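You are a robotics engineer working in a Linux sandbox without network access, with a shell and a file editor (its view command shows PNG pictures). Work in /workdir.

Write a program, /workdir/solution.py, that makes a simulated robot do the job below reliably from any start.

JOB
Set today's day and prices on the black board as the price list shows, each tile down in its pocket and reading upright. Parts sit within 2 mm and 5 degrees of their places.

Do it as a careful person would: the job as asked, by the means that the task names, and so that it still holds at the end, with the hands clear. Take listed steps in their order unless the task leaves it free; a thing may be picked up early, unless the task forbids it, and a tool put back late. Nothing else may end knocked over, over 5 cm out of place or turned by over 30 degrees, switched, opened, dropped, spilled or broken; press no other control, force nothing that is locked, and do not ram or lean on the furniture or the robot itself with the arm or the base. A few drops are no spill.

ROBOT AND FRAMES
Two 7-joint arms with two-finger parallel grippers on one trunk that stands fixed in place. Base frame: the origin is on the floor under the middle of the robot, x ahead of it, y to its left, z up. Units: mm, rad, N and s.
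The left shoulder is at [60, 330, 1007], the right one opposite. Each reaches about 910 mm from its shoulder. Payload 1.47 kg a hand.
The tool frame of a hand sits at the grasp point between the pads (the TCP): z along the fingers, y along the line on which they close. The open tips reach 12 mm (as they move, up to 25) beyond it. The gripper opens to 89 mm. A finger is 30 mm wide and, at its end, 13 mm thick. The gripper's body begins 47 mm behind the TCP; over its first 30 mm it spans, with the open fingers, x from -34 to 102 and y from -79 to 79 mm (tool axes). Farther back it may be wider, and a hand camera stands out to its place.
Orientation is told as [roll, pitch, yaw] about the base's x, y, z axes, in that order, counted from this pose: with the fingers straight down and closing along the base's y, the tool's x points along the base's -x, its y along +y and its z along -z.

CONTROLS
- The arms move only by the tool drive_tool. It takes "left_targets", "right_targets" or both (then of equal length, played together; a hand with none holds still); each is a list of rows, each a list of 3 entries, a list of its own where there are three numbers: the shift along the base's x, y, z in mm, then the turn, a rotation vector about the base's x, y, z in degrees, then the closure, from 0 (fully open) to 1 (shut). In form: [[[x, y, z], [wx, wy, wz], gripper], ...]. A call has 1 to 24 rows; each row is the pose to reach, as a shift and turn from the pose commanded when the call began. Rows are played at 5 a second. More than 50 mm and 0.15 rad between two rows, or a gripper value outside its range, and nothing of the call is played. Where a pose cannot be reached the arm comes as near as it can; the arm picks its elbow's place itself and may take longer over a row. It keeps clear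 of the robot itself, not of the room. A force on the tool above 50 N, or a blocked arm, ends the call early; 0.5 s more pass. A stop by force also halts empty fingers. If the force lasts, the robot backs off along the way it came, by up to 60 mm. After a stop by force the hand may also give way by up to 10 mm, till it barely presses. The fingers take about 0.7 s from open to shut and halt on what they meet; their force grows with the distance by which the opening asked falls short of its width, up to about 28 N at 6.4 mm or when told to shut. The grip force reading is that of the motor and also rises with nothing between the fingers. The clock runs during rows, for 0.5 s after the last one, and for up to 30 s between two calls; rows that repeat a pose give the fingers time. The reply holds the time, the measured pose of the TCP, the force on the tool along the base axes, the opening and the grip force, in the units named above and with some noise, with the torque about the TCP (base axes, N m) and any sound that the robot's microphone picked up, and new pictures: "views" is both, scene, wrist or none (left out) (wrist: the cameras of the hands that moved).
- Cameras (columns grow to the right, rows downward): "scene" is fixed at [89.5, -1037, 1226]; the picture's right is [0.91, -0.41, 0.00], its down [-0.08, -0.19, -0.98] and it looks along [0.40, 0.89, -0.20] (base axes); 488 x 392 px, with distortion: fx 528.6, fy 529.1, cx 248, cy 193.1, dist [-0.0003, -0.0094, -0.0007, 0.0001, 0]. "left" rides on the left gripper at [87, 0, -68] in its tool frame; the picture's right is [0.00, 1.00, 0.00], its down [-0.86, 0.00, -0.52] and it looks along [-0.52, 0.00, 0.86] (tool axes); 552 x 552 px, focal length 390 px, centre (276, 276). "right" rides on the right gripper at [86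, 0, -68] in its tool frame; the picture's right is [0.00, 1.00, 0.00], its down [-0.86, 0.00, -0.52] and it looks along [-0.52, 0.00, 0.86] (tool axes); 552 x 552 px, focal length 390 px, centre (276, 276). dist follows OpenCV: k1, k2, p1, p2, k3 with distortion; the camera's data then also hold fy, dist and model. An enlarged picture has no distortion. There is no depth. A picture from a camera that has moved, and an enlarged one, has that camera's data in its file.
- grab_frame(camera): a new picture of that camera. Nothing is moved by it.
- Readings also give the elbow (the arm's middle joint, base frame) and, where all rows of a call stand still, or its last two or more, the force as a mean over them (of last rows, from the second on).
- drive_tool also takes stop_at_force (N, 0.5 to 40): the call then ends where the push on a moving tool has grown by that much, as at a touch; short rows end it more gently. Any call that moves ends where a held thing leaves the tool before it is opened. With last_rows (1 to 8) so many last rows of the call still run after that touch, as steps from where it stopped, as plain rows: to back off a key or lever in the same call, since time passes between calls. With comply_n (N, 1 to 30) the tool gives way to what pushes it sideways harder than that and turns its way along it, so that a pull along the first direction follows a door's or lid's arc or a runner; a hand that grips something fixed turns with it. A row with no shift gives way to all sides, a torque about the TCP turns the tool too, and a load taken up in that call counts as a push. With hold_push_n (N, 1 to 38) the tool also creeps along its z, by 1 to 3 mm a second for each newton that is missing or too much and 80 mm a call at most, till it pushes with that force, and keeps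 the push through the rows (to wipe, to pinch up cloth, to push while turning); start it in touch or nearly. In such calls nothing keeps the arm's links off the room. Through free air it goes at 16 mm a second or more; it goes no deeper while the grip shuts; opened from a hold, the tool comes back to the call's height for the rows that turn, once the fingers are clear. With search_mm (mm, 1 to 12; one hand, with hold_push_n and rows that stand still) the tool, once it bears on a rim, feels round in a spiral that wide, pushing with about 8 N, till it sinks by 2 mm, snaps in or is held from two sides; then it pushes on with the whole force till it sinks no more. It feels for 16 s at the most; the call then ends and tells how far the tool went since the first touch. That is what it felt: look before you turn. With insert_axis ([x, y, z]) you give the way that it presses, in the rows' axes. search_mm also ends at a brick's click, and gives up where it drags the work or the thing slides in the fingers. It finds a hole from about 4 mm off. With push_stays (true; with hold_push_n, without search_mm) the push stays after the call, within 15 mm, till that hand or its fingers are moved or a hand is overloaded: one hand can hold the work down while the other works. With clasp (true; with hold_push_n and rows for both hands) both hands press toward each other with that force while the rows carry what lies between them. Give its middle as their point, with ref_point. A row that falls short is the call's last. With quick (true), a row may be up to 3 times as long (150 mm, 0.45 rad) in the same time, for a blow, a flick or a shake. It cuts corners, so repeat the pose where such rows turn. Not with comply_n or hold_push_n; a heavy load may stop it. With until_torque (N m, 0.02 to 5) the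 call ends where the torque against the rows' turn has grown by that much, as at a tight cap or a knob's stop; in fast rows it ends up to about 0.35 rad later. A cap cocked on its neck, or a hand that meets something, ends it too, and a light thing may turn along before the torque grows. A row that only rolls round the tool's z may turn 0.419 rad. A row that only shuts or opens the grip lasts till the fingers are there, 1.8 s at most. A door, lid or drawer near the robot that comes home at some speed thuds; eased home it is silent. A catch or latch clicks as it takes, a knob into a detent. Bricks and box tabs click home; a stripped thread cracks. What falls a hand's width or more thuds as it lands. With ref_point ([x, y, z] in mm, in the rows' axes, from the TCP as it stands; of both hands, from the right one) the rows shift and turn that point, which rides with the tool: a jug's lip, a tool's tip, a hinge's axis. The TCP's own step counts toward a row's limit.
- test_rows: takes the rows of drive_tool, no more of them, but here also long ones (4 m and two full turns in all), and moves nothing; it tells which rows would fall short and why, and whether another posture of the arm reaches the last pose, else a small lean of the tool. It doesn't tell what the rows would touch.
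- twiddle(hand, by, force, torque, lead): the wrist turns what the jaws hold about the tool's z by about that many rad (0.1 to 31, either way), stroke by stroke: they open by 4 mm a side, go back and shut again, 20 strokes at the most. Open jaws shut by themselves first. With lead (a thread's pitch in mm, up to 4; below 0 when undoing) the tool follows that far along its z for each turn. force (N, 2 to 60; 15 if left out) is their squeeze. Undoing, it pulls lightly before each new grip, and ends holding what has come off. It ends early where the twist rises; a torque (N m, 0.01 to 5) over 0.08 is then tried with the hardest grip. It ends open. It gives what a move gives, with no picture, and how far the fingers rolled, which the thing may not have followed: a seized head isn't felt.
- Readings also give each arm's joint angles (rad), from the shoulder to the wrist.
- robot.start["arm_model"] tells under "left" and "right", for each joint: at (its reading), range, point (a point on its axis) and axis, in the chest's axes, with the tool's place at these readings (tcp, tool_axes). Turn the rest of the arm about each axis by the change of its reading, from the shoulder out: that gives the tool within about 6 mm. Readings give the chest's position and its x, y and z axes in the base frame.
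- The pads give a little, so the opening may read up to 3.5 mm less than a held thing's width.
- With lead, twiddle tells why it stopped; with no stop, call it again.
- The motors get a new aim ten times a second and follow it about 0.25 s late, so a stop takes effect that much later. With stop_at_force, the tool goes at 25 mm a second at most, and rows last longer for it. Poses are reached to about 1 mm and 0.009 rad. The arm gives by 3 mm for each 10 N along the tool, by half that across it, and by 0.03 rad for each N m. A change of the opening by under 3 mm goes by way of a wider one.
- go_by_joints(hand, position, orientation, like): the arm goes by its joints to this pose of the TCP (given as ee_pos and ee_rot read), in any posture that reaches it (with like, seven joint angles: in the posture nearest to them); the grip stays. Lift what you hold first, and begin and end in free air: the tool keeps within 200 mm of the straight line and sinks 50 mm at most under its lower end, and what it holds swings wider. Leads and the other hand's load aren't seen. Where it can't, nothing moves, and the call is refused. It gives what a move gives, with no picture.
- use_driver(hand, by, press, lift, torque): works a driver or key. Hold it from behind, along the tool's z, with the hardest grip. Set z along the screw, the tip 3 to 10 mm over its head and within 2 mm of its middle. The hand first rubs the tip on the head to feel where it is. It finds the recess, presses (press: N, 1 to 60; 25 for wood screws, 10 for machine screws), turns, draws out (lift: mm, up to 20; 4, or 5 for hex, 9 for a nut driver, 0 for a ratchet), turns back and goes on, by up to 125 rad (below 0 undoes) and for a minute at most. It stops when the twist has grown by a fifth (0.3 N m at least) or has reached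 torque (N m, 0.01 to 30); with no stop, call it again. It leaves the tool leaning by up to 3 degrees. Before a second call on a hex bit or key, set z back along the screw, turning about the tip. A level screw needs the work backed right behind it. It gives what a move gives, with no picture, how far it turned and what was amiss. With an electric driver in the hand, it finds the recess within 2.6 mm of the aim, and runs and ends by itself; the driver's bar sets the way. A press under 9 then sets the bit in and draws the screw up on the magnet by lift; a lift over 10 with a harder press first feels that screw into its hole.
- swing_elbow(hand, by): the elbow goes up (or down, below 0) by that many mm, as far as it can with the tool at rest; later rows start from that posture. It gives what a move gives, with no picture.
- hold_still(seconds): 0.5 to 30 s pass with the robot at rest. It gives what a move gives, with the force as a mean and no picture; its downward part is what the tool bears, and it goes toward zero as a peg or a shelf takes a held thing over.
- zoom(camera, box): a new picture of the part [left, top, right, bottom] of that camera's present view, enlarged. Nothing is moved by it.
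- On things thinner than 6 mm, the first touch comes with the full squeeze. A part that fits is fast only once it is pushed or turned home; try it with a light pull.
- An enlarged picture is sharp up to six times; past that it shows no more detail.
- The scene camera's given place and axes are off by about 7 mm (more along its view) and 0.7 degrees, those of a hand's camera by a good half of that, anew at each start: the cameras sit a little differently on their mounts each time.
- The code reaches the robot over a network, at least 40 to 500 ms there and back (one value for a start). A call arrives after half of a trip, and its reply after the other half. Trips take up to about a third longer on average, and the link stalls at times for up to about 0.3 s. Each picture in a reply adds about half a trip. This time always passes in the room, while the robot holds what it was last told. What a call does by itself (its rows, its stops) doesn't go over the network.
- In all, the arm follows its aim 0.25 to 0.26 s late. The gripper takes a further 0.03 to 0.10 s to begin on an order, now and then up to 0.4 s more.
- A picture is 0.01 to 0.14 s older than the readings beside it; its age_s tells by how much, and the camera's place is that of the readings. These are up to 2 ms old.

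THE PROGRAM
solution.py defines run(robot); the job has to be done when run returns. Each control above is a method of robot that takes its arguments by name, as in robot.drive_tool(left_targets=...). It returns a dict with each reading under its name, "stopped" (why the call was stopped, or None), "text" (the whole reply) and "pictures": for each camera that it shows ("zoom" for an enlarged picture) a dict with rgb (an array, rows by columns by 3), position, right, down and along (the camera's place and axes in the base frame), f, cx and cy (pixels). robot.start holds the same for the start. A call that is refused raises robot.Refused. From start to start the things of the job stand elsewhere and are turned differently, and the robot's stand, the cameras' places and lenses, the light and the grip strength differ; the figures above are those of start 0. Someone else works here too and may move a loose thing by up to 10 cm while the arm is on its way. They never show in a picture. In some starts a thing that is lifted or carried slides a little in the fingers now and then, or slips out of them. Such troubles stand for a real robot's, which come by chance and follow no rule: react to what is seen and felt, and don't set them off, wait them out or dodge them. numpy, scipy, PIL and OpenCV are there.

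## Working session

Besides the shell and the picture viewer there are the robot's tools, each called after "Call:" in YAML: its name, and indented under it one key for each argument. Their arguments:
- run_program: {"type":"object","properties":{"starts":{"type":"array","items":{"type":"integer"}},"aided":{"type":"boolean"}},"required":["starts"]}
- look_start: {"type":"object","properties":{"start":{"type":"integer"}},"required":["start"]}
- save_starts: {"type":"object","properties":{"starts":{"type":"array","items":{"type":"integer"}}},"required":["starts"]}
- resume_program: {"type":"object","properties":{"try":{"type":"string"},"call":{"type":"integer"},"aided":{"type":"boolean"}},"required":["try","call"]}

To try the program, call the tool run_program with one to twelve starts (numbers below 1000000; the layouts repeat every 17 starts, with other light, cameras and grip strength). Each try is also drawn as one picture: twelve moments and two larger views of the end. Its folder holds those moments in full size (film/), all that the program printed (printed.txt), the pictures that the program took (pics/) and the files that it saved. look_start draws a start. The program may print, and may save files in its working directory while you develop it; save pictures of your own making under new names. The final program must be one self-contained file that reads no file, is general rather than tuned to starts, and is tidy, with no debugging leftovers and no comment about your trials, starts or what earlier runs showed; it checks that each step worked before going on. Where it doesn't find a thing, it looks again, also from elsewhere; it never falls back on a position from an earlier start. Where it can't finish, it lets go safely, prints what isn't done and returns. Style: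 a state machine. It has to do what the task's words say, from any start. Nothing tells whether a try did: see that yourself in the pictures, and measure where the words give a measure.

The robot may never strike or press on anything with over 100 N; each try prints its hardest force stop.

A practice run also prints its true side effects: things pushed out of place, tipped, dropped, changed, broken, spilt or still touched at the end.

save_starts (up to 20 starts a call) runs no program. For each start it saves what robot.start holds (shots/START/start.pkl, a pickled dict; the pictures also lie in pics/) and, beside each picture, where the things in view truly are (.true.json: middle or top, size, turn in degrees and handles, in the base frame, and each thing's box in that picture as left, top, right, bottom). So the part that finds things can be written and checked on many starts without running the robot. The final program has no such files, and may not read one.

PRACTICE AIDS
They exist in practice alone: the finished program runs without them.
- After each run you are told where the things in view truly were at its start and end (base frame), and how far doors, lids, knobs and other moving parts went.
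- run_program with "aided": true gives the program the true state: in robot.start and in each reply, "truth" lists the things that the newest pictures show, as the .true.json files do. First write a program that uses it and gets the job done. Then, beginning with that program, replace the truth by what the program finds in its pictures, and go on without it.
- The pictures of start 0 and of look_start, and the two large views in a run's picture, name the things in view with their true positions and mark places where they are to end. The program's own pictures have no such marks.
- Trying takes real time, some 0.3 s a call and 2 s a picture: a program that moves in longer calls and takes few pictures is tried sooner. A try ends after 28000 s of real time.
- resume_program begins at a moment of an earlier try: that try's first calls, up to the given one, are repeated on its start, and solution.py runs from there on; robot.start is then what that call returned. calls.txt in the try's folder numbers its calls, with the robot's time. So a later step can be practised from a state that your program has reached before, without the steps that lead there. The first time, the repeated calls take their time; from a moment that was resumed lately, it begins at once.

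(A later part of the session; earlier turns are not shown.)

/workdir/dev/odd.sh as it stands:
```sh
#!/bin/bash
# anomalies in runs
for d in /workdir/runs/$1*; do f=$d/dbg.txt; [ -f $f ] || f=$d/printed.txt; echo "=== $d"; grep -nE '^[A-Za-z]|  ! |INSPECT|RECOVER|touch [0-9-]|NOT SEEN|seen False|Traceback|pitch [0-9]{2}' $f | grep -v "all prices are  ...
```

Call:
run_program:
  starts: [14,2,17,18,19,20]
  aided: true

```text
start 14: the program ran to its end; ended at 510 s after 200 calls; force stops 0; side effects: none; picture: runs/013_start14/film.png
truly, at the start (base frame, mm): black price board middle [593.0, 39.0, 849.0], turned -90.0 degrees; tuesday tile middle [552.0, 486.0, 849.0], turned -83.0 degrees; number one tile middle [543.0, 382.0, 853.0], turned 58.0 degrees; number four tile middle [746.0, -368.0, 853.0], turned 92.0 degrees; number five tile middle [488.0, -173.0, 849.0], turned -153.0 degrees; number two tile middle [802.0, 312.0, 849.0], turned -10.0 degrees; number three tile middle [702.0, -218.0, 853.0], turned 89.0 degrees; number seven tile middle [491.0, 276.0, 849.0], turned -179.0 degrees; number two tile middle [829.0, -293.0, 849.0], turned 162.0 degrees; number five tile middle [670.0, 470.0, 849.0], turned 88.0 degrees; number four tile middle [697.0, -300.0, 853.0], turned 177.0 degrees; number eight tile middle [565.0, 251.0, 853.0], turned -6.0 degrees; friday tile middle [570.0, -297.0, 853.0], turned -79.0 degrees; green parts tray middle [642.0, 325.0, 846.0], turned -90.0 degrees
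truly, at the end (base frame, mm): black price board middle [594.0, 39.0, 849.0], turned -90.0 degrees; tuesday tile middle [682.0, -38.0, 861.0], turned -90.0 degrees; number one tile middle [624.0, 42.0, 861.0], turned -89.0 degrees; number four tile middle [624.0, -6.0, 861.0], turned -90.0 degrees; number five tile middle [512.0, -7.0, 861.0], turned -89.0 degrees; number two tile middle [511.0, 40.0, 861.0], turned -90.0 degrees; number three tile middle [567.0, -6.0, 861.0], turned -90.0 degrees; number seven tile middle [568.0, -53.0, 861.0], turned -90.0 degrees; number two tile middle [567.0, 41.0, 861.0], turned -90.0 degrees; number five tile middle [624.0, -52.0, 861.0], turned -90.0 degrees; number four tile middle [512.0, -54.0, 861.0], turned -90.0 degrees; friday tile middle [570.0, -297.0, 853.0], turned -79.0 degrees; number eight tile middle [565.0, 251.0, 853.0], turned -6.0 degrees; green parts tray middle [642.0, 325.0, 846.0], turned -90.0 degrees; grey parts tray middle [642.0, -295.0, 846.0], turned -90.0 degrees; number zero tile middle [717.0, 283.0, 853.0], turned -75.0 degrees
200 The day and all prices are set.

start 2: the program ran to its end; ended at 539 s after 212 calls; force stops 0; side effects: none; picture: runs/013_start2/film.png
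truly, at the start (base frame, mm): black price board middle [597.0, 28.0, 849.0], turned 88.0 degrees; number one tile middle [548.0, 510.0, 849.0], turned -21.0 degrees; number four tile middle [815.0, -292.0, 849.0], turned 86.0 degrees; number five tile middle [481.0, -423.0, 849.0], turned 143.0 degrees; number two tile middle [742.0, 385.0, 853.0], turned -13.0 degrees; number three tile middle [686.0, -199.0, 853.0], turned 81.0 degrees; number seven tile middle [618.0, 262.0, 853.0], turned 40.0 degrees; number two tile middle [882.0, -289.0, 849.0], turned -164.0 degrees; number five tile middle [602.0, 353.0, 853.0], turned 65.0 degrees; number four tile middle [702.0, -401.0, 853.0], turned 75.0 degrees; number eight tile middle [565.0, 251.0, 853.0], turned -6.0 degrees; friday tile middle [562.0, -302.0, 853.0], turned -79.0 degrees; green parts tray middle [642.0, 325.0, 846.0], turned -90.0 degrees; grey parts tray middle [634.0, -299.0, 846.0], turned -90.0 degrees; number six tile middle [633.0, -345.0, 853.0], turned -80.0 degrees
truly, at the end (base frame, mm): black price board middle [597.0, 28.0, 849.0], turned 88.0 degrees; tuesday tile middle [513.0, 109.0, 861.0], turned 88.0 degrees; number one tile middle [566.0, 26.0, 861.0], turned 87.0 degrees; number four tile middle [683.0, 117.0, 861.0], turned 88.0 degrees; number five tile middle [571.0, 120.0, 861.0], turned 88.0 degrees; number two tile middle [623.0, 24.0, 861.0], turned 88.0 degrees; number three tile middle [624.0, 72.0, 861.0], turned 88.0 degrees; number seven tile middle [627.0, 118.0, 861.0], turned 88.0 degrees; number two tile middle [679.0, 22.0, 861.0], turned 88.0 degrees; number five tile middle [680.0, 69.0, 861.0], turned 88.0 degrees; number four tile middle [568.0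, 73.0, 861.0], turned 88.0 degrees; friday tile middle [562.0, -302.0, 853.0], turned -79.0 degrees; number six tile middle [633.0, -345.0, 853.0], turned -80.0 degrees; number eight tile middle [565.0, 251.0, 853.0], turned -6.0 degrees; green parts tray middle [642.0, 325.0, 846.0], turned -90.0 degrees; grey parts tray middle [634.0, -299.0, 846.0], turned -90.0 degrees
212 The day and all prices are set.

start 17: the program ran to its end; ended at 533 s after 202 calls; force stops 0; side effects: none; picture: runs/013_start17/film.png
truly, at the start (base frame, mm): black price board middle [646.0, 113.0, 849.0], turned -87.0 degrees; tuesday tile middle [643.0, 470.0, 853.0], turned -84.0 degrees; number one tile middle [479.0, 324.0, 849.0], turned 164.0 degrees; number four tile middle [708.0, -162.0, 853.0], turned -160.0 degrees; number five tile middle [482.0, -203.0, 849.0], turned -100.0 degrees; number two tile middle [820.0, 363.0, 849.0], turned 80.0 degrees; number three tile middle [702.0, -292.0, 853.0], turned -82.0 degrees; number seven tile middle [547.0, 414.0, 853.0], turned -119.0 degrees; number two tile middle [880.0, -185.0, 849.0], turned -9.0 degrees; number five tile middle [652.0, 606.0, 849.0], turned 40.0 degrees; number four tile middle [630.0, -102.0, 853.0], turned -155.0 degrees; friday tile middle [570.0, -197.0, 853.0], turned -79.0 degrees; number six tile middle [640.0, -241.0, 853.0], turned -80.0 degrees; grey parts tray middle [642.0, -195.0, 846.0], turned -90.0 degrees; number eight tile middle [565.0, 351.0, 853.0], turned -6.0 degrees
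truly, at the end (base frame, mm): black price board middle [646.0, 113.0, 849.0], turned -87.0 degrees; tuesday tile middle [737.0, 40.0, 861.0], turned -87.0 degrees; number one tile middle [676.0, 116.0, 861.0], turned -87.0 degrees; number four tile middle [569.0, 17.0, 861.0], turned -87.0 degrees; number five tile middle [681.0, 23.0, 861.0], turned -87.0 degrees; number two tile middle [620.0, 114.0, 861.0], turned -88.0 degrees; number three tile middle [621.0, 66.0, 861.0], turned -87.0 degrees; number seven tile middle [624.0, 19.0, 861.0], turned -87.0 degrees; number two tile middle [564.0, 111.0, 861.0], turned -87.0 degrees; number five tile middle [566.0, 64.0, 861.0], turned -87.0 degrees; number four tile middle [678.0, 70.0, 861.0], turned -87.0 degrees; number eight tile middle [567.0, 350.0, 853.0], turned -6.0 degrees; green parts tray middle [644.0, 425.0, 846.0], turned -90.0 degrees; number zero tile middle [719.0, 383.0, 853.0], turned -75.0 degrees; friday tile middle [570.0, -197.0, 853.0], turned -79.0 degrees; number six tile middle [640.0, -241.0, 853.0], turned -80.0 degrees
202 The day and all prices are set.

start 18: the program ran to its end; ended at 541 s after 202 calls; force stops 0; side effects: none; picture: runs/013_start18/film.png
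truly, at the start (base frame, mm): black price board middle [661.0, -32.0, 849.0], turned -94.0 degrees; tuesday tile middle [685.0, 378.0, 853.0], turned -176.0 degrees; number one tile middle [622.0, 298.0, 853.0], turned 179.0 degrees; number four tile middle [770.0, -420.0, 853.0], turned -173.0 degrees; number five tile middle [679.0, -324.0, 853.0], turned -137.0 degrees; number two tile middle [782.0, 176.0, 853.0], turned 175.0 degrees; number three tile middle [558.0, -487.0, 849.0], turned 53.0 degrees; number seven tile middle [690.0, 229.0, 853.0], turned 82.0 degrees; number two tile middle [761.0, -334.0, 853.0], turned -81.0 degrees; number five tile middle [540.0, 278.0, 849.0], turned 0.0 degrees; number four tile middle [755.0, -272.0, 853.0], turned 6.0 degrees; number eight tile middle [615.0, 201.0, 853.0], turned -6.0 degrees; friday tile middle [620.0, -347.0, 853.0], turned -79.0 degrees; grey parts tray middle [692.0, -345.0, 846.0], turned -90.0 degrees; number six tile middle [690.0, -391.0, 853.0], turned -80.0 degrees; green parts tray middle [692.0, 275.0, 846.0], turned -90.0 degrees
truly, at the end (base frame, mm): black price board middle [661.0, -32.0, 849.0], turned -94.0 degrees; tuesday tile middle [741.0, -116.0, 861.0], turned -94.0 degrees; number one tile middle [692.0, -32.0, 861.0], turned -94.0 degrees; number four tile middle [572.0, -118.0, 861.0], turned -94.0 degrees; number five tile middle [575.0, -71.0, 861.0], turned -94.0 degrees; number two tile middle [580.0, -25.0, 861.0], turned -94.0 degrees; number three tile middle [631.0, -76.0, 861.0], turned -94.0 degrees; number seven tile middle [628.0, -122.0, 861.0], turned -94.0 degrees; number two tile middle [636.0, -28.0, 861.0], turned -94.0 degrees; number five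 tile middle [684.0, -126.0, 861.0], turned -94.0 degrees; number four tile middle [687.0, -79.0, 861.0], turned -94.0 degrees; friday tile middle [620.0, -347.0, 853.0], turned -79.0 degrees; number six tile middle [690.0, -391.0, 853.0], turned -80.0 degrees; grey parts tray middle [692.0, -345.0, 846.0], turned -90.0 degrees; green parts tray middle [692.0, 275.0, 846.0], turned -90.0 degrees
202 The day and all prices are set.

start 19: the program ran to its end; ended at 545 s after 210 calls; force stops 0; side effects: none; picture: runs/013_start19/film.png
truly, at the start (base frame, mm): black price board middle [597.0, 28.0, 849.0], turned 88.0 degrees; tuesday tile middle [677.0, 480.0, 849.0], turned 26.0 degrees; number one tile middle [548.0, 510.0, 849.0], turned -21.0 degrees; number four tile middle [815.0, -292.0, 849.0], turned 86.0 degrees; number five tile middle [481.0, -423.0, 849.0], turned 143.0 degrees; number two tile middle [742.0, 385.0, 853.0], turned -13.0 degrees; number three tile middle [686.0, -199.0, 853.0], turned 81.0 degrees; number seven tile middle [618.0, 262.0, 853.0], turned 40.0 degrees; number two tile middle [882.0, -289.0, 849.0], turned -164.0 degrees; number five tile middle [602.0, 353.0, 853.0], turned 65.0 degrees; number four tile middle [702.0, -401.0, 853.0], turned 75.0 degrees; friday tile middle [562.0, -302.0, 853.0], turned -79.0 degrees; number six tile middle [633.0, -345.0, 853.0], turned -80.0 degrees; grey parts tray middle [634.0, -299.0, 846.0], turned -90.0 degrees; number eight tile middle [565.0, 251.0, 853.0], turned -6.0 degrees
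truly, at the end (base frame, mm): black price board middle [597.0, 28.0, 849.0], turned 88.0 degrees; tuesday tile middle [513.0, 109.0, 861.0], turned 88.0 degrees; number one tile middle [567.0, 26.0, 861.0], turned 88.0 degrees; number four tile middle [683.0, 116.0, 861.0], turned 88.0 degrees; number five tile middle [571.0, 121.0, 861.0], turned 88.0 degrees; number two tile middle [623.0, 25.0, 861.0], turned 88.0 degrees; number three tile middle [626.0, 72.0, 861.0], turned 88.0 degrees; number seven tile middle [627.0, 118.0, 861.0], turned 88.0 degrees; number two tile middle [679.0, 23.0, 861.0], turned 88.0 degrees; number five tile middle [681.0, 70.0, 861.0], turned 88.0 degrees; number four tile middle [568.0, 74.0, 861.0], turned 88.0 degrees; friday tile middle [562.0, -302.0, 853.0], turned -78.0 degrees; number six tile middle [633.0, -345.0, 853.0], turned -79.0 degrees; number eight tile middle [565.0, 251.0, 853.0], turned -6.0 degrees; green parts tray middle [642.0, 325.0, 846.0], turned -90.0 degrees; grey parts tray middle [635.0, -299.0, 846.0], turned -89.0 degrees
210 The day and all prices are set.

start 20: the program ran to its end; ended at 442 s after 177 calls; force stops 0; side effects: none; picture: runs/013_start20/film.png
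truly, at the start (base frame, mm): black price board middle [591.0, 36.0, 849.0], turned -90.0 degrees; tuesday tile middle [643.0, 420.0, 853.0], turned -84.0 degrees; number one tile middle [628.0, 275.0, 853.0], turned -93.0 degrees; number four tile middle [724.0, -332.0, 853.0], turned 2.0 degrees; number five tile middle [477.0, -345.0, 849.0], turned 164.0 degrees; number two tile middle [816.0, 395.0, 849.0], turned -76.0 degrees; number three tile middle [607.0, -424.0, 849.0], turned -124.0 degrees; number seven tile middle [476.0, 397.0, 849.0], turned 7.0 degrees; number two tile middle [748.0, -186.0, 853.0], turned -161.0 degrees; number five tile middle [702.0, 465.0, 853.0], turned -122.0 degrees; number four tile middle [557.0, -334.0, 853.0], turned -24.0 degrees; friday tile middle [570.0, -247.0, 853.0], turned -79.0 degrees; number six tile middle [640.0, -291.0, 853.0], turned -80.0 degrees; grey parts tray middle [642.0, -245.0, 846.0], turned -90.0 degrees; number eight tile middle [565.0, 301.0, 853.0], turned -6.0 degrees
truly, at the end (base frame, mm): black price board middle [591.0, 36.0, 849.0], turned -90.0 degrees; tuesday tile middle [678.0, -41.0, 861.0], turned -89.0 degrees; number one tile middle [621.0, 38.0, 861.0], turned -90.0 degrees; number four tile middle [509.0, -55.0, 861.0], turned -90.0 degrees; number five tile middle [621.0, -56.0, 861.0], turned -90.0 degrees; number two tile middle [565.0, 38.0, 861.0], turned -90.0 degrees; number three tile middle [565.0, -8.0, 861.0], turned -90.0 degrees; number seven tile middle [566.0, -56.0, 861.0], turned -90.0 degrees; number two tile middle [509.0, 38.0, 861.0], turned -90.0 degrees; number five tile middle [510.0, -9.0, 861.0], turned -89.0 degrees; number four tile middle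 [621.0, -8.0, 861.0], turned -89.0 degrees; number eight tile middle [565.0, 301.0, 853.0], turned -6.0 degrees; green parts tray middle [642.0, 375.0, 846.0], turned -90.0 degrees; friday tile middle [570.0, -247.0, 853.0], turned -79.0 degrees; number six tile middle [640.0, -291.0, 853.0], turned -80.0 degrees; number zero tile middle [717.0, 333.0, 853.0], turned -75.0 degrees
177 The day and all prices are set.
```

```bash
cd /workdir; ls runs/013_start17; dev/odd.sh 013; python3 dev/slip.py 013; cat runs/013*/dbg.txt | grep -E "lowered" | awk '{print $6, ($8<-4)?"sunk":"rim"}' | sort | uniq -c; grep -h -B1 searched runs/013*/dbg.txt | grep -v '^--' | cut -c1-90 | head -40
```

```text
calls.txt
dbg.txt
film
film.png
log.pkl
pics
printed.txt
solution.py
=== /workdir/runs/013_start14
=== /workdir/runs/013_start17
=== /workdir/runs/013_start18
=== /workdir/runs/013_start19
118:[125 t322 cpu61] INSPECT
=== /workdir/runs/013_start2
114:[123 t316 cpu61] INSPECT
=== /workdir/runs/013_start20
013_start14 ['134:[-1.3, 1.8, 1.0] tilt0 w0.0', '176:[1.9, 2.1, 1.7] tilt0 w0.0']
013_start17 []
013_start18 ['59:[-0.0, -1.3, 2.3] tilt1 w0.0', '98:[0.2, 0.3, 3.7] tilt0 w0.0']
013_start19 ['161:[-2.2, -0.4, -0.5] tilt7 w-3.8']
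013_start2 ['116:[-0.4, -2.1, -0.7] tilt0 w0.0']
013_start20 []
     46 False sunk
     13 True rim
      1 True sunk
[53 t136 cpu32] lowered touched True underside 0.4 off [-1.63 -0.78]
[54 t140 cpu32] searched underside -6.1 off [-1.13 -0.08]
[94 t242 cpu55] lowered touched True underside 0.6 off [0.67 0.66]
[95 t247 cpu55] searched underside -5.5 off [-0.23  0.06]
[121 t308 cpu66] lowered touched True underside -1.1 off [0.99 0.91]
[122 t311 cpu66] searched underside -6.8 off [0.39 0.61]
[135 t341 cpu70] lowered touched True underside -1.5 off [ 0.57 -1.05]
[136 t344 cpu70] searched underside -7.1 off [0.37 0.15]
[148 t371 cpu74] lowered touched True underside 0.7 off [0.14 3.36]
[149 t378 cpu74] searched underside -5.9 off [ 0.14 -0.14]
[163 t412 cpu79] lowered touched True underside -0.1 off [0.16 0.18]
[164 t417 cpu79] searched underside -5.8 off [-1.04  0.38]
[79 t215 cpu40] lowered touched True underside -0.5 off [0.35 0.23]
[80 t218 cpu40] searched underside -6.3 off [-0.45  0.63]
[142 t374 cpu64] lowered touched True underside -2.4 off [ 0.19 -0.48]
[143 t380 cpu64] searched underside -6.8 off [-1.01 -1.98]
[60 t168 cpu44] lowered touched True underside 0.4 off [-0.26 -0.42]
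[61 t187 cpu44] searched underside -6.2 off [0.54 1.58]
[176 t474 cpu83] lowered touched True underside -1.1 off [ 1.06 -0.31]
[177 t477 cpu83] searched underside -6.7 off [ 0.46 -0.01]
[55 t148 cpu29] lowered touched True underside -1.2 off [-0.53 -0.17]
[56 t151 cpu29] searched underside -6.1 off [-1.53 -0.57]
[134 t351 cpu63] lowered touched True underside -0.7 off [0.05 0.05]
[135 t354 cpu63] searched underside -6.9 off [-0.75 -0.15]
[204 t520 cpu84] lowered touched True underside -0.5 off [1.61 1.03]
[205 t524 cpu84] searched underside -6.7 off [1.01 0.93]
```

Call:
run_program:
  starts: [21,22,23,24,25,26,27,28,29,30,31,32]
  aided: true

```text
start 21: the program ran to its end; ended at 571 s after 238 calls; force stops 0; side effects: none; picture: runs/014_start21/film.png
truly, at the start (base frame, mm): black price board middle [669.0, 63.0, 849.0], turned 96.0 degrees; tuesday tile middle [673.0, 555.0, 849.0], turned -62.0 degrees; number one tile middle [678.0, 417.0, 853.0], turned -90.0 degrees; number four tile middle [915.0, -328.0, 849.0], turned -104.0 degrees; number five tile middle [645.0, -178.0, 853.0], turned 68.0 degrees; number two tile middle [856.0, 412.0, 849.0], turned -39.0 degrees; number three tile middle [533.0, -182.0, 849.0], turned -76.0 degrees; number seven tile middle [701.0, 295.0, 853.0], turned 78.0 degrees; number two tile middle [777.0, -267.0, 853.0], turned -120.0 degrees; number five tile middle [544.0, 394.0, 849.0], turned 2.0 degrees; number four tile middle [668.0, -348.0, 853.0], turned 88.0 degrees; friday tile middle [620.0, -247.0, 853.0], turned -79.0 degrees; number six tile middle [690.0, -291.0, 853.0], turned -80.0 degrees; grey parts tray middle [692.0, -245.0, 846.0], turned -90.0 degrees; number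 eight tile middle [615.0, 301.0, 853.0], turned -6.0 degrees
truly, at the end (base frame, mm): black price board middle [669.0, 63.0, 849.0], turned 96.0 degrees; tuesday tile middle [574.0, 131.0, 861.0], turned 97.0 degrees; number one tile middle [639.0, 57.0, 861.0], turned 97.0 degrees; number four tile middle [740.0, 164.0, 861.0], turned 96.0 degrees; number five tile middle [745.0, 116.0, 861.0], turned 97.0 degrees; number two tile middle [750.0, 70.0, 861.0], turned 96.0 degrees; number three tile middle [689.0, 111.0, 861.0], turned 96.0 degrees; number seven tile middle [684.0, 157.0, 861.0], turned 96.0 degrees; number two tile middle [694.0, 64.0, 861.0], turned 97.0 degrees; number five tile middle [628.0, 151.0, 861.0], turned 96.0 degrees; number four tile middle [634.0, 105.0, 861.0], turned 96.0 degrees; number eight tile middle [615.0, 301.0, 853.0], turned -6.0 degrees; green parts tray middle [692.0, 375.0, 846.0], turned -90.0 degrees; friday tile middle [620.0, -245.0, 853.0], turned -79.0 degrees; number six tile middle [690.0, -289.0, 853.0], turned -80.0 degrees; grey parts tray middle [692.0, -243.0, 846.0], turned -90.0 degrees
102 CARRY: the tile slipped out of the fingers
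238 The day and all prices are set.

start 22: the program ran to its end; ended at 2708 s after 915 calls; force stops 0; side effects: none; picture: runs/014_start22/film.png
truly, at the start (base frame, mm): black price board middle [635.0, -33.0, 849.0], turned -93.0 degrees; tuesday tile middle [643.0, 320.0, 853.0], turned -84.0 degrees; number one tile middle [570.0, 273.0, 853.0], turned -102.0 degrees; number four tile middle [717.0, -387.0, 853.0], turned -70.0 degrees; number five tile middle [610.0, -521.0, 849.0], turned -75.0 degrees; number two tile middle [794.0, 239.0, 849.0], turned 170.0 degrees; number three tile middle [487.0, -239.0, 849.0], turned -39.0 degrees; number seven tile middle [476.0, 287.0, 849.0], turned -12.0 degrees; number two tile middle [827.0, -372.0, 849.0], turned -121.0 degrees; number five tile middle [645.0, 246.0, 853.0], turned 6.0 degrees; number four tile middle [631.0, -267.0, 853.0], turned 58.0 degrees; number eight tile middle [565.0, 201.0, 853.0], turned -6.0 degrees; friday tile middle [570.0, -347.0, 853.0], turned -79.0 degrees
truly, at the end (base frame, mm): black price board middle [635.0, -33.0, 849.0], turned -93.0 degrees; tuesday tile middle [718.0, -115.0, 861.0], turned -93.0 degrees; number one tile middle [665.0, -32.0, 861.0], turned -93.0 degrees; number four tile middle [664.0, -80.0, 861.0], turned -93.0 degrees; number five tile middle [661.0, -127.0, 861.0], turned -93.0 degrees; number two tile middle [616.0, 35.0, 868.0], turned -129.0 degrees; number three tile middle [607.0, -76.0, 861.0], turned -93.0 degrees; number seven tile middle [605.0, -123.0, 861.0], turned -93.0 degrees; number two tile middle [609.0, -29.0, 861.0], turned -93.0 degrees; number five tile middle [551.0, -75.0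, 861.0], turned -93.0 degrees; number four tile middle [548.0, -120.0, 861.0], turned -93.0 degrees; friday tile middle [570.0, -349.0, 853.0], turned -79.0 degrees; number six tile middle [640.0, -392.0, 853.0], turned -80.0 degrees; grey parts tray middle [642.0, -346.0, 846.0], turned -90.0 degrees; green parts tray middle [642.0, 275.0, 846.0], turned -90.0 degrees; number eight tile middle [565.0, 201.0, 853.0], turned -6.0 degrees
not on the tile's sides.
552 The fingers closed to 40.2 mm, not on the tile's sides.
561 The fingers closed to 39.9 mm, not on the tile's sides.
570 The fingers closed to 39.6 mm, not on the tile's sides.
579 The fingers closed to 40.0 mm, not on the tile's sides.
588 The fingers closed to 40.0 mm, not on the tile's sides.
597 The fingers closed to 40.1 mm, not on the tile's sides.
606 The fingers closed to 39.9 mm, not on the tile's sides.
615 The fingers closed to 40.0 mm, not on the tile's sides.
624 The fingers closed to 40.0 mm, not on the tile's sides.
633 The fingers closed to 40.0 mm, not on the tile's sides.
642 The fingers closed to 39.9 mm, not on the tile's sides.
651 The fingers closed to 40.1 mm, not on the tile's sides.
661 The fingers closed to 39.9 mm, not on the tile's sides.
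670 The fingers closed to 40.0 mm, not on the tile's sides.
679 The fingers closed to 39.9 mm, not on the tile's sides.
688 The fingers closed to 40.0 mm, not on the tile's sides.
697 The fingers closed to 40.3 mm, not on the tile's sides.
706 The fingers closed to 39.9 mm, not on the tile's sides.
715 The fingers closed to 39.8 mm, not on the tile's sides.
724 The fingers closed to 39.9 mm, not on the tile's sides.
734 The fingers closed to 40.0 mm, not on the tile's sides.
743 The fingers closed to 40.1 mm, not on the tile's sides.
752 The fingers closed to 40.0 mm, not on the tile's sides.
761 The fingers closed to 40.0 mm, not on the tile's sides.
770 The fingers closed to 39.8 mm, not on the tile's sides.
779 The fingers closed to 40.0 mm, not on the tile's sides.
788 The fingers closed to 40.0 mm, not on the tile's sides.
797 The fingers closed to 40.1 mm, not on the tile's sides.
806 The fingers closed to 40.2 mm, not on the tile's sides.
815 The fingers closed to 40.2 mm, not on the tile's sides.
824 The fingers closed to 40.2 mm, not on the tile's sides.
833 The fingers closed to 40.0 mm, not on the tile's sides.
842 The fingers closed to 40.0 mm, not on the tile's sides.
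851 The fingers closed to 40.0 mm, not on the tile's sides.
860 The fingers closed to 40.0 mm, not on the tile's sides.
869 The fingers closed to 40.2 mm, not on the tile's sides.
878 The fingers closed to 39.9 mm, not on the tile's sides.
887 The fingers closed to 40.0 mm, not on the tile's sides.
896 The fingers closed to 39.8 mm, not on the tile's sides.
906 The fingers closed to 40.3 mm, not on the tile's sides.
913 Giving up: GRASP was tried too often.
915 Not done: digit 1 of price 3

start 23: the program ran to its end; ended at 543 s after 211 calls; force stops 0; side effects: none; picture: runs/014_start23/film.png
truly, at the start (base frame, mm): black price board middle [587.0, 133.0, 849.0], turned -95.0 degrees; tuesday tile middle [704.0, 470.0, 853.0], turned 133.0 degrees; number one tile middle [483.0, 428.0, 849.0], turned -31.0 degrees; number four tile middle [703.0, -287.0, 853.0], turned -2.0 degrees; number five tile middle [578.0, -107.0, 853.0], turned -40.0 degrees; number two tile middle [804.0, 385.0, 849.0], turned 176.0 degrees; number three tile middle [700.0, -177.0, 853.0], turned -160.0 degrees; number seven tile middle [546.0, 410.0, 853.0], turned 121.0 degrees; number two tile middle [917.0, -208.0, 849.0], turned 78.0 degrees; number five tile middle [567.0, 497.0, 853.0], turned -82.0 degrees; number four tile middle [690.0, -115.0, 853.0], turned 47.0 degrees; friday tile middle [570.0, -197.0, 853.0], turned -79.0 degrees; number six tile middle [640.0, -241.0, 853.0], turned -80.0 degrees; grey parts tray middle [642.0, -195.0, 846.0], turned -90.0 degrees; number eight tile middle [565.0, 351.0, 853.0], turned -6.0 degrees
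truly, at the end (base frame, mm): black price board middle [587.0, 133.0, 849.0], turned -95.0 degrees; tuesday tile middle [666.0, 48.0, 861.0], turned -96.0 degrees; number one tile middle [616.0, 133.0, 861.0], turned -95.0 degrees; number four tile middle [496.0, 49.0, 861.0], turned -95.0 degrees; number five tile middle [500.0, 97.0, 861.0], turned -95.0 degrees; number two tile middle [560.0, 138.0, 861.0], turned -95.0 degrees; number three tile middle [557.0, 90.0, 861.0], turned -95.0 degrees; number seven tile middle [552.0, 44.0, 861.0], turned -95.0 degrees; number two tile middle [505.0, 142.0, 861.0], turned -95.0 degrees; number five tile middle [607.0, 38.0, 861.0], turned -95.0 degrees; number four tile middle [612.0, 86.0, 861.0], turned -95.0 degrees; number eight tile middle [565.0, 351.0, 853.0], turned -6.0 degrees; green parts tray middle [642.0, 425.0, 846.0], turned -90.0 degrees; number zero tile middle [717.0, 383.0, 853.0], turned -75.0 degrees; friday tile middle [570.0, -197.0, 853.0], turned -79.0 degrees; number six tile middle [640.0, -241.0, 853.0], turned -80.0 degrees
160 CARRY: the tile slipped out of the fingers
211 The day and all prices are set.

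start 24: the program ran to its end; ended at 508 s after 201 calls; force stops 0; side effects: none; picture: runs/014_start24/film.png
truly, at the start (base frame, mm): black price board middle [642.0, 2.0, 849.0], turned -89.0 degrees; tuesday tile middle [648.0, 415.0, 853.0], turned -153.0 degrees; number one tile middle [606.0, 346.0, 853.0], turned 79.0 degrees; number four tile middle [747.0, -202.0, 853.0], turned -84.0 degrees; number five tile middle [547.0, -223.0, 853.0], turned -152.0 degrees; number two tile middle [807.0, 426.0, 849.0], turned 61.0 degrees; number three tile middle [542.0, -399.0, 853.0], turned -94.0 degrees; number seven tile middle [483.0, 415.0, 849.0], turned 44.0 degrees; number two tile middle [740.0, -356.0, 853.0], turned 42.0 degrees; number five tile middle [481.0, 201.0, 849.0], turned -14.0 degrees; number four tile middle [631.0, -202.0, 853.0], turned 3.0 degrees; friday tile middle [570.0, -297.0, 853.0], turned -79.0 degrees; number eight tile middle [565.0, 251.0, 853.0], turned -6.0 degrees; number six tile middle [640.0, -341.0, 853.0], turned -80.0 degrees; grey parts tray middle [642.0, -295.0, 846.0], turned -90.0 degrees
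truly, at the end (base frame, mm): black price board middle [642.0, 2.0, 849.0], turned -89.0 degrees; tuesday tile middle [730.0, -75.0, 861.0], turned -89.0 degrees; number one tile middle [672.0, 4.0, 861.0], turned -89.0 degrees; number four tile middle [673.0, -43.0, 861.0], turned -90.0 degrees; number five tile middle [561.0, -44.0, 861.0], turned -89.0 degrees; number two tile middle [560.0, 3.0, 861.0], turned -90.0 degrees; number three tile middle [617.0, -43.0, 861.0], turned -89.0 degrees; number seven tile middle [617.0, -90.0, 861.0], turned -89.0 degrees; number two tile middle [615.0, 3.0, 861.0], turned -89.0 degrees; number five tile middle [674.0, -90.0, 861.0], turned -89.0 degrees; number four tile middle [561.0, -91.0, 861.0], turned -89.0 degrees; friday tile middle [570.0, -297.0, 853.0], turned -79.0 degrees; number six tile middle [640.0, -341.0, 853.0], turned -80.0 degrees; number eight tile middle [565.0, 251.0, 853.0], turned -6.0 degrees; green parts tray middle [642.0, 325.0, 846.0], turned -90.0 degrees; grey parts tray middle [642.0, -295.0, 846.0], turned -90.0 degrees
113 The tile did not go into its pocket.
201 The day and all prices are set.

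start 25: the program ran to its end; ended at 495 s after 200 calls; force stops 0; side effects: none; picture: runs/014_start25/film.png
truly, at the start (base frame, mm): black price board middle [622.0, 45.0, 849.0], turned -90.0 degrees; tuesday tile middle [651.0, 460.0, 853.0], turned -174.0 degrees; number one tile middle [570.0, 373.0, 853.0], turned -102.0 degrees; number four tile middle [704.0, -275.0, 853.0], turned -115.0 degrees; number five tile middle [639.0, -218.0, 853.0], turned 137.0 degrees; number two tile middle [811.0, 452.0, 849.0], turned -76.0 degrees; number three tile middle [578.0, -420.0, 849.0], turned 23.0 degrees; number seven tile middle [670.0, 271.0, 853.0], turned 85.0 degrees; number two tile middle [816.0, -356.0, 849.0], turned -77.0 degrees; number five tile middle [480.0, 249.0, 849.0], turned -100.0 degrees; number four tile middle [673.0, -441.0, 849.0], turned -71.0 degrees; friday tile middle [570.0, -247.0, 853.0], turned -79.0 degrees; number eight tile middle [565.0, 301.0, 853.0], turned -6.0 degrees; number six tile middle [640.0, -291.0, 853.0], turned -80.0 degrees; grey parts tray middle [642.0, -245.0, 846.0], turned -90.0 degrees
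truly, at the end (base frame, mm): black price board middle [622.0, 46.0, 849.0], turned -90.0 degrees; tuesday tile middle [709.0, -33.0, 861.0], turned -90.0 degrees; number one tile middle [653.0, 48.0, 861.0], turned -90.0 degrees; number four tile middle [540.0, -47.0, 861.0], turned -90.0 degrees; number five tile middle [540.0, 0.0, 861.0], turned -90.0 degrees; number two tile middle [596.0, 48.0, 861.0], turned -90.0 degrees; number three tile middle [597.0, 0.0, 861.0], turned -90.0 degrees; number seven tile middle [597.0, -47.0, 861.0], turned -89.0 degrees; number two tile middle [541.0, 47.0, 861.0], turned -90.0 degrees; number five tile middle [653.0, -47.0, 861.0], turned -90.0 degrees; number four tile middle [652.0, 1.0, 861.0], turned -90.0 degrees; number eight tile middle [565.0, 301.0, 853.0], turned -6.0 degrees; green parts tray middle [642.0, 375.0, 846.0], turned -90.0 degrees; friday tile middle [570.0, -247.0, 853.0], turned -79.0 degrees; number six tile middle [640.0, -291.0, 853.0], turned -80.0 degrees; number zero tile middle [717.0, 333.0, 853.0], turned -75.0 degrees
200 The day and all prices are set.

start 26: the program ran to its end; ended at 631 s after 232 calls; force stops 0; side effects: none; picture: runs/014_start26/film.png
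truly, at the start (base frame, mm): black price board middle [616.0, 229.0, 849.0], turned -89.0 degrees; tuesday tile middle [557.0, 524.0, 853.0], turned -133.0 degrees; number one tile middle [480.0, 597.0, 849.0], turned -98.0 degrees; number four tile middle [714.0, -180.0, 853.0], turned 28.0 degrees; number five tile middle [605.0, -27.0, 853.0], turned -105.0 degrees; number two tile middle [710.0, 577.0, 853.0], turned 136.0 degrees; number three tile middle [511.0, -286.0, 849.0], turned -24.0 degrees; number seven tile middle [546.0, 716.0, 849.0], turned 99.0 degrees; number two tile middle [898.0, -132.0, 849.0], turned 15.0 degrees; number five tile middle [629.0, 534.0, 853.0], turned 2.0 degrees; number four tile middle [651.0, -86.0, 853.0], turned -169.0 degrees; number eight tile middle [565.0, 451.0, 853.0], turned -6.0 degrees; green parts tray middle [642.0, 525.0, 846.0], turned -90.0 degrees
truly, at the end (base frame, mm): black price board middle [616.0, 229.0, 849.0], turned -89.0 degrees; tuesday tile middle [705.0, 152.0, 861.0], turned -89.0 degrees; number one tile middle [646.0, 232.0, 861.0], turned -89.0 degrees; number four tile middle [536.0, 136.0, 861.0], turned -89.0 degrees; number five tile middle [536.0, 183.0, 861.0], turned -89.0 degrees; number two tile middle [591.0, 231.0, 861.0], turned -89.0 degrees; number three tile middle [591.0, 184.0, 861.0], turned -89.0 degrees; number seven tile middle [592.0, 137.0, 861.0], turned -89.0 degrees; number two tile middle [535.0, 230.0, 861.0], turned -89.0 degrees; number five tile middle [648.0, 136.0, 861.0], turned -89.0 degrees; number four tile middle [648.0, 185.0, 861.0], turned -89.0 degrees; number eight tile middle [565.0, 451.0, 853.0], turned -6.0 degrees; green parts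 tray middle [642.0, 525.0, 846.0], turned -90.0 degrees; number zero tile middle [717.0, 483.0, 853.0], turned -75.0 degrees
58 CARRY: the tile slipped out of the fingers
232 The day and all prices are set.

start 27: the program ran to its end; ended at 557 s after 223 calls; force stops 0; side effects: none; picture: runs/014_start27/film.png
truly, at the start (base frame, mm): black price board middle [679.0, 85.0, 849.0], turned -89.0 degrees; tuesday tile middle [693.0, 420.0, 853.0], turned -84.0 degrees; number one tile middle [628.0, 428.0, 853.0], turned -34.0 degrees; number four tile middle [756.0, -251.0, 853.0], turned 45.0 degrees; number five tile middle [532.0, -186.0, 849.0], turned 108.0 degrees; number two tile middle [753.0, 391.0, 853.0], turned 113.0 degrees; number three tile middle [718.0, -448.0, 849.0], turned 143.0 degrees; number seven tile middle [679.0, 278.0, 853.0], turned -97.0 degrees; number two tile middle [847.0, -275.0, 849.0], turned -178.0 degrees; number five tile middle [668.0, 540.0, 849.0], turned -103.0 degrees; number four tile middle [633.0, -151.0, 853.0], turned -168.0 degrees; friday tile middle [620.0, -247.0, 853.0], turned -79.0 degrees; number eight tile middle [615.0, 301.0, 853.0], turned -6.0 degrees
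truly, at the end (base frame, mm): black price board middle [679.0, 85.0, 849.0], turned -89.0 degrees; tuesday tile middle [767.0, 9.0, 861.0], turned -89.0 degrees; number one tile middle [709.0, 88.0, 861.0], turned -89.0 degrees; number four tile middle [709.0, 41.0, 861.0], turned -89.0 degrees; number five tile middle [711.0, -7.0, 861.0], turned -89.0 degrees; number two tile middle [596.0, 86.0, 861.0], turned -89.0 degrees; number three tile middle [653.0, 40.0, 861.0], turned -89.0 degrees; number seven tile middle [654.0, -8.0, 861.0], turned -89.0 degrees; number two tile middle [652.0, 87.0, 861.0], turned -89.0 degrees; number five tile middle [598.0, 38.0, 861.0], turned -89.0 degrees; number four tile middle [599.0, -8.0, 861.0], turned -89.0 degrees; number eight tile middle [615.0, 301.0, 853.0], turned -6.0 degrees; green parts tray middle [692.0, 375.0, 846.0], turned -90.0 degrees; friday tile middle [620.0, -247.0, 853.0], turned -79.0 degrees; number six tile middle [690.0, -291.0, 853.0], turned -80.0 degrees; grey parts tray middle [692.0, -245.0, 846.0], turned -90.0 degrees
63 The fingers closed to 0.1 mm, not on the tile's sides.
105 CARRY: the tile slipped out of the fingers
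223 The day and all prices are set.

start 28: the program ran to its end; ended at 483 s after 199 calls; force stops 0; side effects: none; picture: runs/014_start28/film.png
truly, at the start (base frame, mm): black price board middle [671.0, 31.0, 849.0], turned -95.0 degrees; tuesday tile middle [703.0, 410.0, 853.0], turned -74.0 degrees; number one tile middle [602.0, 508.0, 849.0], turned 173.0 degrees; number four tile middle [757.0, -251.0, 853.0], turned -65.0 degrees; number five tile middle [690.0, -244.0, 853.0], turned -120.0 degrees; number two tile middle [792.0, 409.0, 853.0], turned 36.0 degrees; number three tile middle [648.0, -500.0, 849.0], turned 130.0 degrees; number seven tile middle [690.0, 279.0, 853.0], turned 82.0 degrees; number two tile middle [852.0, -285.0, 849.0], turned -21.0 degrees; number five tile middle [684.0, 513.0, 849.0], turned -178.0 degrees; number four tile middle [537.0, -201.0, 849.0], turned -160.0 degrees; friday tile middle [620.0, -297.0, 853.0], turned -79.0 degrees; number six tile middle [690.0, -341.0, 853.0], turned -80.0 degrees; grey parts tray middle [692.0, -295.0, 846.0], turned -90.0 degrees; number eight tile middle [615.0, 251.0, 853.0], turned -6.0 degrees
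truly, at the end (base frame, mm): black price board middle [671.0, 31.0, 849.0], turned -95.0 degrees; tuesday tile middle [750.0, -54.0, 861.0], turned -95.0 degrees; number one tile middle [701.0, 30.0, 861.0], turned -95.0 degrees; number four tile middle [697.0, -17.0, 861.0], turned -95.0 degrees; number five tile middle [586.0, -6.0, 861.0], turned -95.0 degrees; number two tile middle [589.0, 41.0, 861.0], turned -95.0 degrees; number three tile middle [641.0, -12.0, 861.0], turned -95.0 degrees; number seven tile middle [638.0, -58.0, 861.0], turned -95.0 degrees; number two tile middle [645.0, 36.0, 861.0], turned -95.0 degrees; number five tile middle [693.0, -64.0, 861.0], turned -95.0 degrees; number four tile middle [581.0, -54.0, 861.0], turned -95.0 degrees; number eight tile middle [615.0, 251.0, 853.0], turned -6.0 degrees; green parts tray middle [692.0, 325.0, 846.0], turned -90.0 degrees; grey parts tray middle [692.0, -295.0, 846.0], turned -90.0 degrees
199 The day and all prices are set.

start 29: the program ran to its end; ended at 906 s after 380 calls; force stops 0; side effects: none; picture: runs/014_start29/film.png
truly, at the start (base frame, mm): black price board middle [624.0, 87.0, 849.0], turned -90.0 degrees; tuesday tile middle [697.0, 447.0, 853.0], turned -17.0 degrees; number one tile middle [490.0, 370.0, 849.0], turned -21.0 degrees; number four tile middle [824.0, -305.0, 849.0], turned 124.0 degrees; number five tile middle [488.0, -357.0, 849.0], turned 159.0 degrees; number two tile middle [818.0, 346.0, 849.0], turned -115.0 degrees; number three tile middle [562.0, -170.0, 853.0], turned 54.0 degrees; number seven tile middle [632.0, 528.0, 849.0], turned 96.0 degrees; number two tile middle [709.0, -243.0, 853.0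], turned 36.0 degrees; number five tile middle [625.0, 339.0, 853.0], turned -79.0 degrees; number four tile middle [653.0, -400.0, 849.0], turned -9.0 degrees; friday tile middle [570.0, -247.0, 853.0], turned -79.0 degrees; number eight tile middle [565.0, 301.0, 853.0], turned -6.0 degrees; number six tile middle [640.0, -291.0, 853.0], turned -80.0 degrees; grey parts tray middle [642.0, -245.0, 846.0], turned -90.0 degrees
truly, at the end (base frame, mm): black price board middle [624.0, 87.0, 849.0], turned -90.0 degrees; tuesday tile middle [711.0, 9.0, 861.0], turned -90.0 degrees; number one tile middle [653.0, 90.0, 861.0], turned -90.0 degrees; number four tile middle [654.0, 43.0, 861.0], turned -90.0 degrees; number five tile middle [655.0, -4.0, 861.0], turned -89.0 degrees; number two tile middle [597.0, 89.0, 861.0], turned -90.0 degrees; number three tile middle [598.0, 42.0, 861.0], turned -90.0 degrees; number seven tile middle [599.0, -5.0, 861.0], turned -89.0 degrees; number two tile middle [541.0, 89.0, 861.0], turned -90.0 degrees; number five tile middle [542.0, 41.0, 861.0], turned -89.0 degrees; number four tile middle [543.0, -6.0, 861.0], turned -89.0 degrees; number eight tile middle [565.0, 301.0, 853.0], turned -6.0 degrees; green parts tray middle [642.0, 375.0, 846.0], turned -90.0 degrees; friday tile middle [568.0, -246.0, 853.0], turned -80.0 degrees; number six tile middle [637.0, -291.0, 853.0], turned -81.0 degrees; grey parts tray middle [640.0, -245.0, 846.0], turned -90.0 degrees
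211 The fingers met something on their way down.
217 The fingers met something on their way down.
222 The fingers met something on their way down.
227 The fingers met something on their way down.
232 The fingers met something on their way down.
237 The fingers met something on their way down.
242 The fingers met something on their way down.
247 The fingers met something on their way down.
252 The fingers met something on their way down.
257 The fingers met something on their way down.
262 The fingers met something on their way down.
267 The fingers met something on their way down.
272 The fingers met something on their way down.
277 The fingers met something on their way down.
282 The fingers met something on their way down.
287 The fingers met something on their way down.
292 The fingers met something on their way down.
297 The fingers met something on their way down.
302 The fingers met something on their way down.
307 The fingers met something on their way down.
312 The fingers met something on their way down.
317 The fingers met something on their way down.
322 The fingers met something on their way down.
327 The fingers met something on their way down.
332 The fingers met something on their way down.
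337 The fingers met something on their way down.
342 The fingers met something on their way down.
347 The fingers met something on their way down.
352 The fingers met something on their way down.
357 The fingers met something on their way down.
362 The fingers met something on their way down.
380 The day and all prices are set.

start 30: the program ran to its end; ended at 482 s after 197 calls; force stops 0; side effects: none; picture: runs/014_start30/film.png
truly, at the start (base frame, mm): black price board middle [628.0, 174.0, 849.0], turned -90.0 degrees; tuesday tile middle [684.0, 570.0, 853.0], turned 18.0 degrees; number one tile middle [559.0, 492.0, 853.0], turned 106.0 degrees; number four tile middle [712.0, -217.0, 853.0], turned -159.0 degrees; number five tile middle [567.0, -73.0, 853.0], turned -99.0 degrees; number two tile middle [737.0, 379.0, 853.0], turned 66.0 degrees; number three tile middle [707.0, -143.0, 853.0], turned 62.0 degrees; number seven tile middle [631.0, 650.0, 849.0], turned -149.0 degrees; number two tile middle [788.0, -143.0, 849.0], turned -2.0 degrees; number five tile middle [567.0, 547.0, 853.0], turned -82.0 degrees; number four tile middle [693.0, -357.0, 849.0], turned 85.0 degrees; number eight tile middle [565.0, 401.0, 853.0], turned -6.0 degrees
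truly, at the end (base frame, mm): black price board middle [628.0, 174.0, 849.0], turned -90.0 degrees; tuesday tile middle [715.0, 95.0, 861.0], turned -90.0 degrees; number one tile middle [658.0, 176.0, 861.0], turned -90.0 degrees; number four tile middle [545.0, 82.0, 861.0], turned -91.0 degrees; number five tile middle [657.0, 81.0, 861.0], turned -91.0 degrees; number two tile middle [546.0, 177.0, 861.0], turned -90.0 degrees; number three tile middle [602.0, 128.0, 861.0], turned -90.0 degrees; number seven tile middle [602.0, 82.0, 861.0], turned -90.0 degrees; number two tile middle [602.0, 176.0, 861.0], turned -90.0 degrees; number five tile middle [545.0, 129.0, 861.0], turned -91.0 degrees; number four tile middle [657.0, 128.0, 861.0], turned -90.0 degrees; number eight tile middle [565.0, 401.0, 853.0], turned -6.0 degrees; green parts tray middle [642.0, 475.0, 846.0], turned -90.0 degrees; number zero tile middle [717.0, 433.0, 853.0], turned -75.0 degrees; number six tile middle [640.0, -191.0, 853.0], turned -80.0 degrees; friday tile middle [570.0, -147.0, 853.0], turned -79.0 degrees
197 The day and all prices are set.

start 31: the program ran to its end; ended at 623 s after 218 calls; force stops 0; side effects: none; picture: runs/014_start31/film.png
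truly, at the start (base frame, mm): black price board middle [593.0, 39.0, 849.0], turned -90.0 degrees; tuesday tile middle [552.0, 486.0, 849.0], turned -83.0 degrees; number one tile middle [543.0, 382.0, 853.0], turned 58.0 degrees; number four tile middle [746.0, -368.0, 853.0], turned 92.0 degrees; number five tile middle [488.0, -173.0, 849.0], turned -153.0 degrees; number two tile middle [802.0, 312.0, 849.0], turned -10.0 degrees; number three tile middle [702.0, -218.0, 853.0], turned 89.0 degrees; number seven tile middle [491.0, 276.0, 849.0], turned -179.0 degrees; number two tile middle [829.0, -293.0, 849.0], turned 162.0 degrees; number five tile middle [670.0, 470.0, 849.0], turned 88.0 degrees; number four tile middle [697.0, -300.0, 853.0], turned 177.0 degrees; friday tile middle [570.0, -297.0, 853.0], turned -79.0 degrees; number eight tile middle [565.0, 251.0, 853.0], turned -6.0 degrees; grey parts tray middle [642.0, -295.0, 846.0], turned -90.0 degrees; number six tile middle [640.0, -341.0, 853.0], turned -80.0 degrees; green parts tray middle [642.0, 325.0, 846.0], turned -90.0 degrees
truly, at the end (base frame, mm): black price board middle [593.0, 39.0, 849.0], turned -90.0 degrees; tuesday tile middle [681.0, -38.0, 861.0], turned -90.0 degrees; number one tile middle [623.0, 42.0, 861.0], turned -90.0 degrees; number four tile middle [624.0, -6.0, 861.0], turned -90.0 degrees; number five tile middle [512.0, -6.0, 861.0], turned -89.0 degrees; number two tile middle [512.0, 41.0, 861.0], turned -90.0 degrees; number three tile middle [568.0, -6.0, 861.0], turned -90.0 degrees; number seven tile middle [569.0, -53.0, 861.0], turned -90.0 degrees; number two tile middle [568.0, 40.0, 861.0], turned -89.0 degrees; number five tile middle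 [624.0, -53.0, 861.0], turned -89.0 degrees; number four tile middle [513.0, -54.0, 861.0], turned -90.0 degrees; friday tile middle [570.0, -296.0, 853.0], turned -79.0 degrees; number six tile middle [640.0, -341.0, 853.0], turned -80.0 degrees; number eight tile middle [565.0, 251.0, 853.0], turned -6.0 degrees; green parts tray middle [642.0, 325.0, 846.0], turned -90.0 degrees; grey parts tray middle [642.0, -295.0, 846.0], turned -90.0 degrees
218 The day and all prices are set.

start 32: the program ran to its end; ended at 565 s after 216 calls; force stops 0; side effects: none; picture: runs/014_start32/film.png
truly, at the start (base frame, mm): black price board middle [676.0, 81.0, 849.0], turned -85.0 degrees; tuesday tile middle [679.0, 428.0, 853.0], turned 103.0 degrees; number one tile middle [667.0, 576.0, 849.0], turned 164.0 degrees; number four tile middle [856.0, -322.0, 849.0], turned 85.0 degrees; number five tile middle [617.0, -173.0, 853.0], turned -99.0 degrees; number two tile middle [752.0, 522.0, 849.0], turned 0.0 degrees; number three tile middle [682.0, -344.0, 853.0], turned -167.0 degrees; number seven tile middle [690.0, 329.0, 853.0], turned 82.0 degrees; number two tile middle [775.0, -313.0, 853.0], turned -64.0 degrees; number five tile middle [576.0, 543.0, 849.0], turned 129.0 degrees; number four tile middle [695.0, -462.0, 849.0], turned 95.0 degrees; number eight tile middle [615.0, 301.0, 853.0], turned -6.0 degrees
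truly, at the end (base frame, mm): black price board middle [676.0, 81.0, 849.0], turned -85.0 degrees; tuesday tile middle [771.0, 11.0, 861.0], turned -85.0 degrees; number one tile middle [706.0, 85.0, 861.0], turned -84.0 degrees; number four tile middle [711.0, 38.0, 861.0], turned -84.0 degrees; number five tile middle [714.0, -8.0, 861.0], turned -84.0 degrees; number two tile middle [650.0, 81.0, 861.0], turned -85.0 degrees; number three tile middle [655.0, 33.0, 861.0], turned -84.0 degrees; number seven tile middle [660.0, -14.0, 861.0], turned -85.0 degrees; number two tile middle [595.0, 74.0, 861.0], turned -85.0 degrees; number five tile middle [599.0, 28.0, 861.0], turned -84.0 degrees; number four tile middle [603.0, -19.0, 861.0], turned -84.0 degrees; number eight tile middle [615.0, 301.0, 853.0], turned -6.0 degrees; green parts tray middle [692.0, 375.0, 846.0], turned -90.0 degrees; grey parts tray middle [692.0, -245.0, 846.0], turned -90.0 degrees
216 The day and all prices are set.
```

```bash
cd /workdir; (python3 dev/capture.py 014_start22 > /dev/null 2>&1 &) ; n=$(grep -n "fingers closed" runs/014_start22/dbg.txt | head -1 | cut -d: -f1); sed -n "$((n-32)),$((n+32))p" runs/014_start22/dbg.txt | grep -v "   tile\|   tray" | cut -c1-190
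```

```text
GRASP: the tile slipped out of the fingers
[172 t434 cpu76] RECOVER
[181 t455 cpu79] PLAN
[181 t455 cpu91] try left (-32, 35, 5.0, 12.0) tile 4 (803.1 242.6 857.9 y162.1 t0.0) -> pocket None (605.0 39.1 876.9 y-137.6 t0.0) routes 1 2
[182 t455 cpu91] APPROACH
[184 t471 cpu91] close (802.9 242.2 857.9 y161.6 t0.0) misfit 0.006 was (803.1 242.6 857.9 y162.1 t0.0)
[184 t471 cpu91] GRASP
[187 t479 cpu91] CARRY
[189 t484 cpu92] SET_DOWN
[190 t489 cpu92] set down underside 0.3
[190 t489 cpu92] RELEASE
[193 t492 cpu93] released seen True (-0.9 0.1 0.0 y-0.1 t0.0) misfit 0.006
[193 t492 cpu93] PLAN
[194 t497 cpu93] try right (0, 0, 10.0, 12.0) tile 4 (605.7 39.6 876.9 y-137.7 t0.0) -> pocket 7 (554.5 -26.7 869.9 y-92.6 t0.0) routes 1 1
[195 t497 cpu93] APPROACH
[197 t502 cpu94] close (605.7 39.6 876.9 y-137.7 t0.0) misfit 0.006 was (605.7 39.6 876.9 y-137.7 t0.0)
[197 t502 cpu94] GRASP
The fingers closed to 40.1 mm, not on the tile's sides.
[201 t512 cpu94] INSPECT
[206 t531 cpu95] GRASP
The fingers closed to 40.2 mm, not on the tile's sides.
[210 t540 cpu95] INSPECT
[215 t558 cpu97] GRASP
The fingers closed to 40.1 mm, not on the tile's sides.
[219 t568 cpu97] INSPECT
[224 t586 cpu97] GRASP
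The fingers closed to 39.9 mm, not on the tile's sides.
[228 t596 cpu97] INSPECT
[233 t614 cpu98] GRASP
The fingers closed to 40.1 mm, not on the tile's sides.
[237 t623 cpu98] INSPECT
[242 t641 cpu99] GRASP
The fingers closed to 40.2 mm, not on the tile's sides.
[246 t651 cpu100] INSPECT
[251 t669 cpu100] GRASP
The fingers closed to 40.0 mm, not on the tile's sides.
[255 t679 cpu100] INSPECT
[260 t697 cpu101] GRASP
The fingers closed to 40.2 mm, not on the tile's sides.
[264 t706 cpu101] INSPECT
[269 t724 cpu102] GRASP
The fingers closed to 39.8 mm, not on the tile's sides.
[273 t734 cpu102] INSPECT
[278 t752 cpu103] GRASP
The fingers closed to 40.0 mm, not on the tile's sides.
[282 t761 cpu103] INSPECT
[287 t779 cpu104] GRASP
The fingers closed to 39.8 mm, not on the tile's sides.
[291 t789 cpu104] INSPECT
[296 t807 cpu105] GRASP
```

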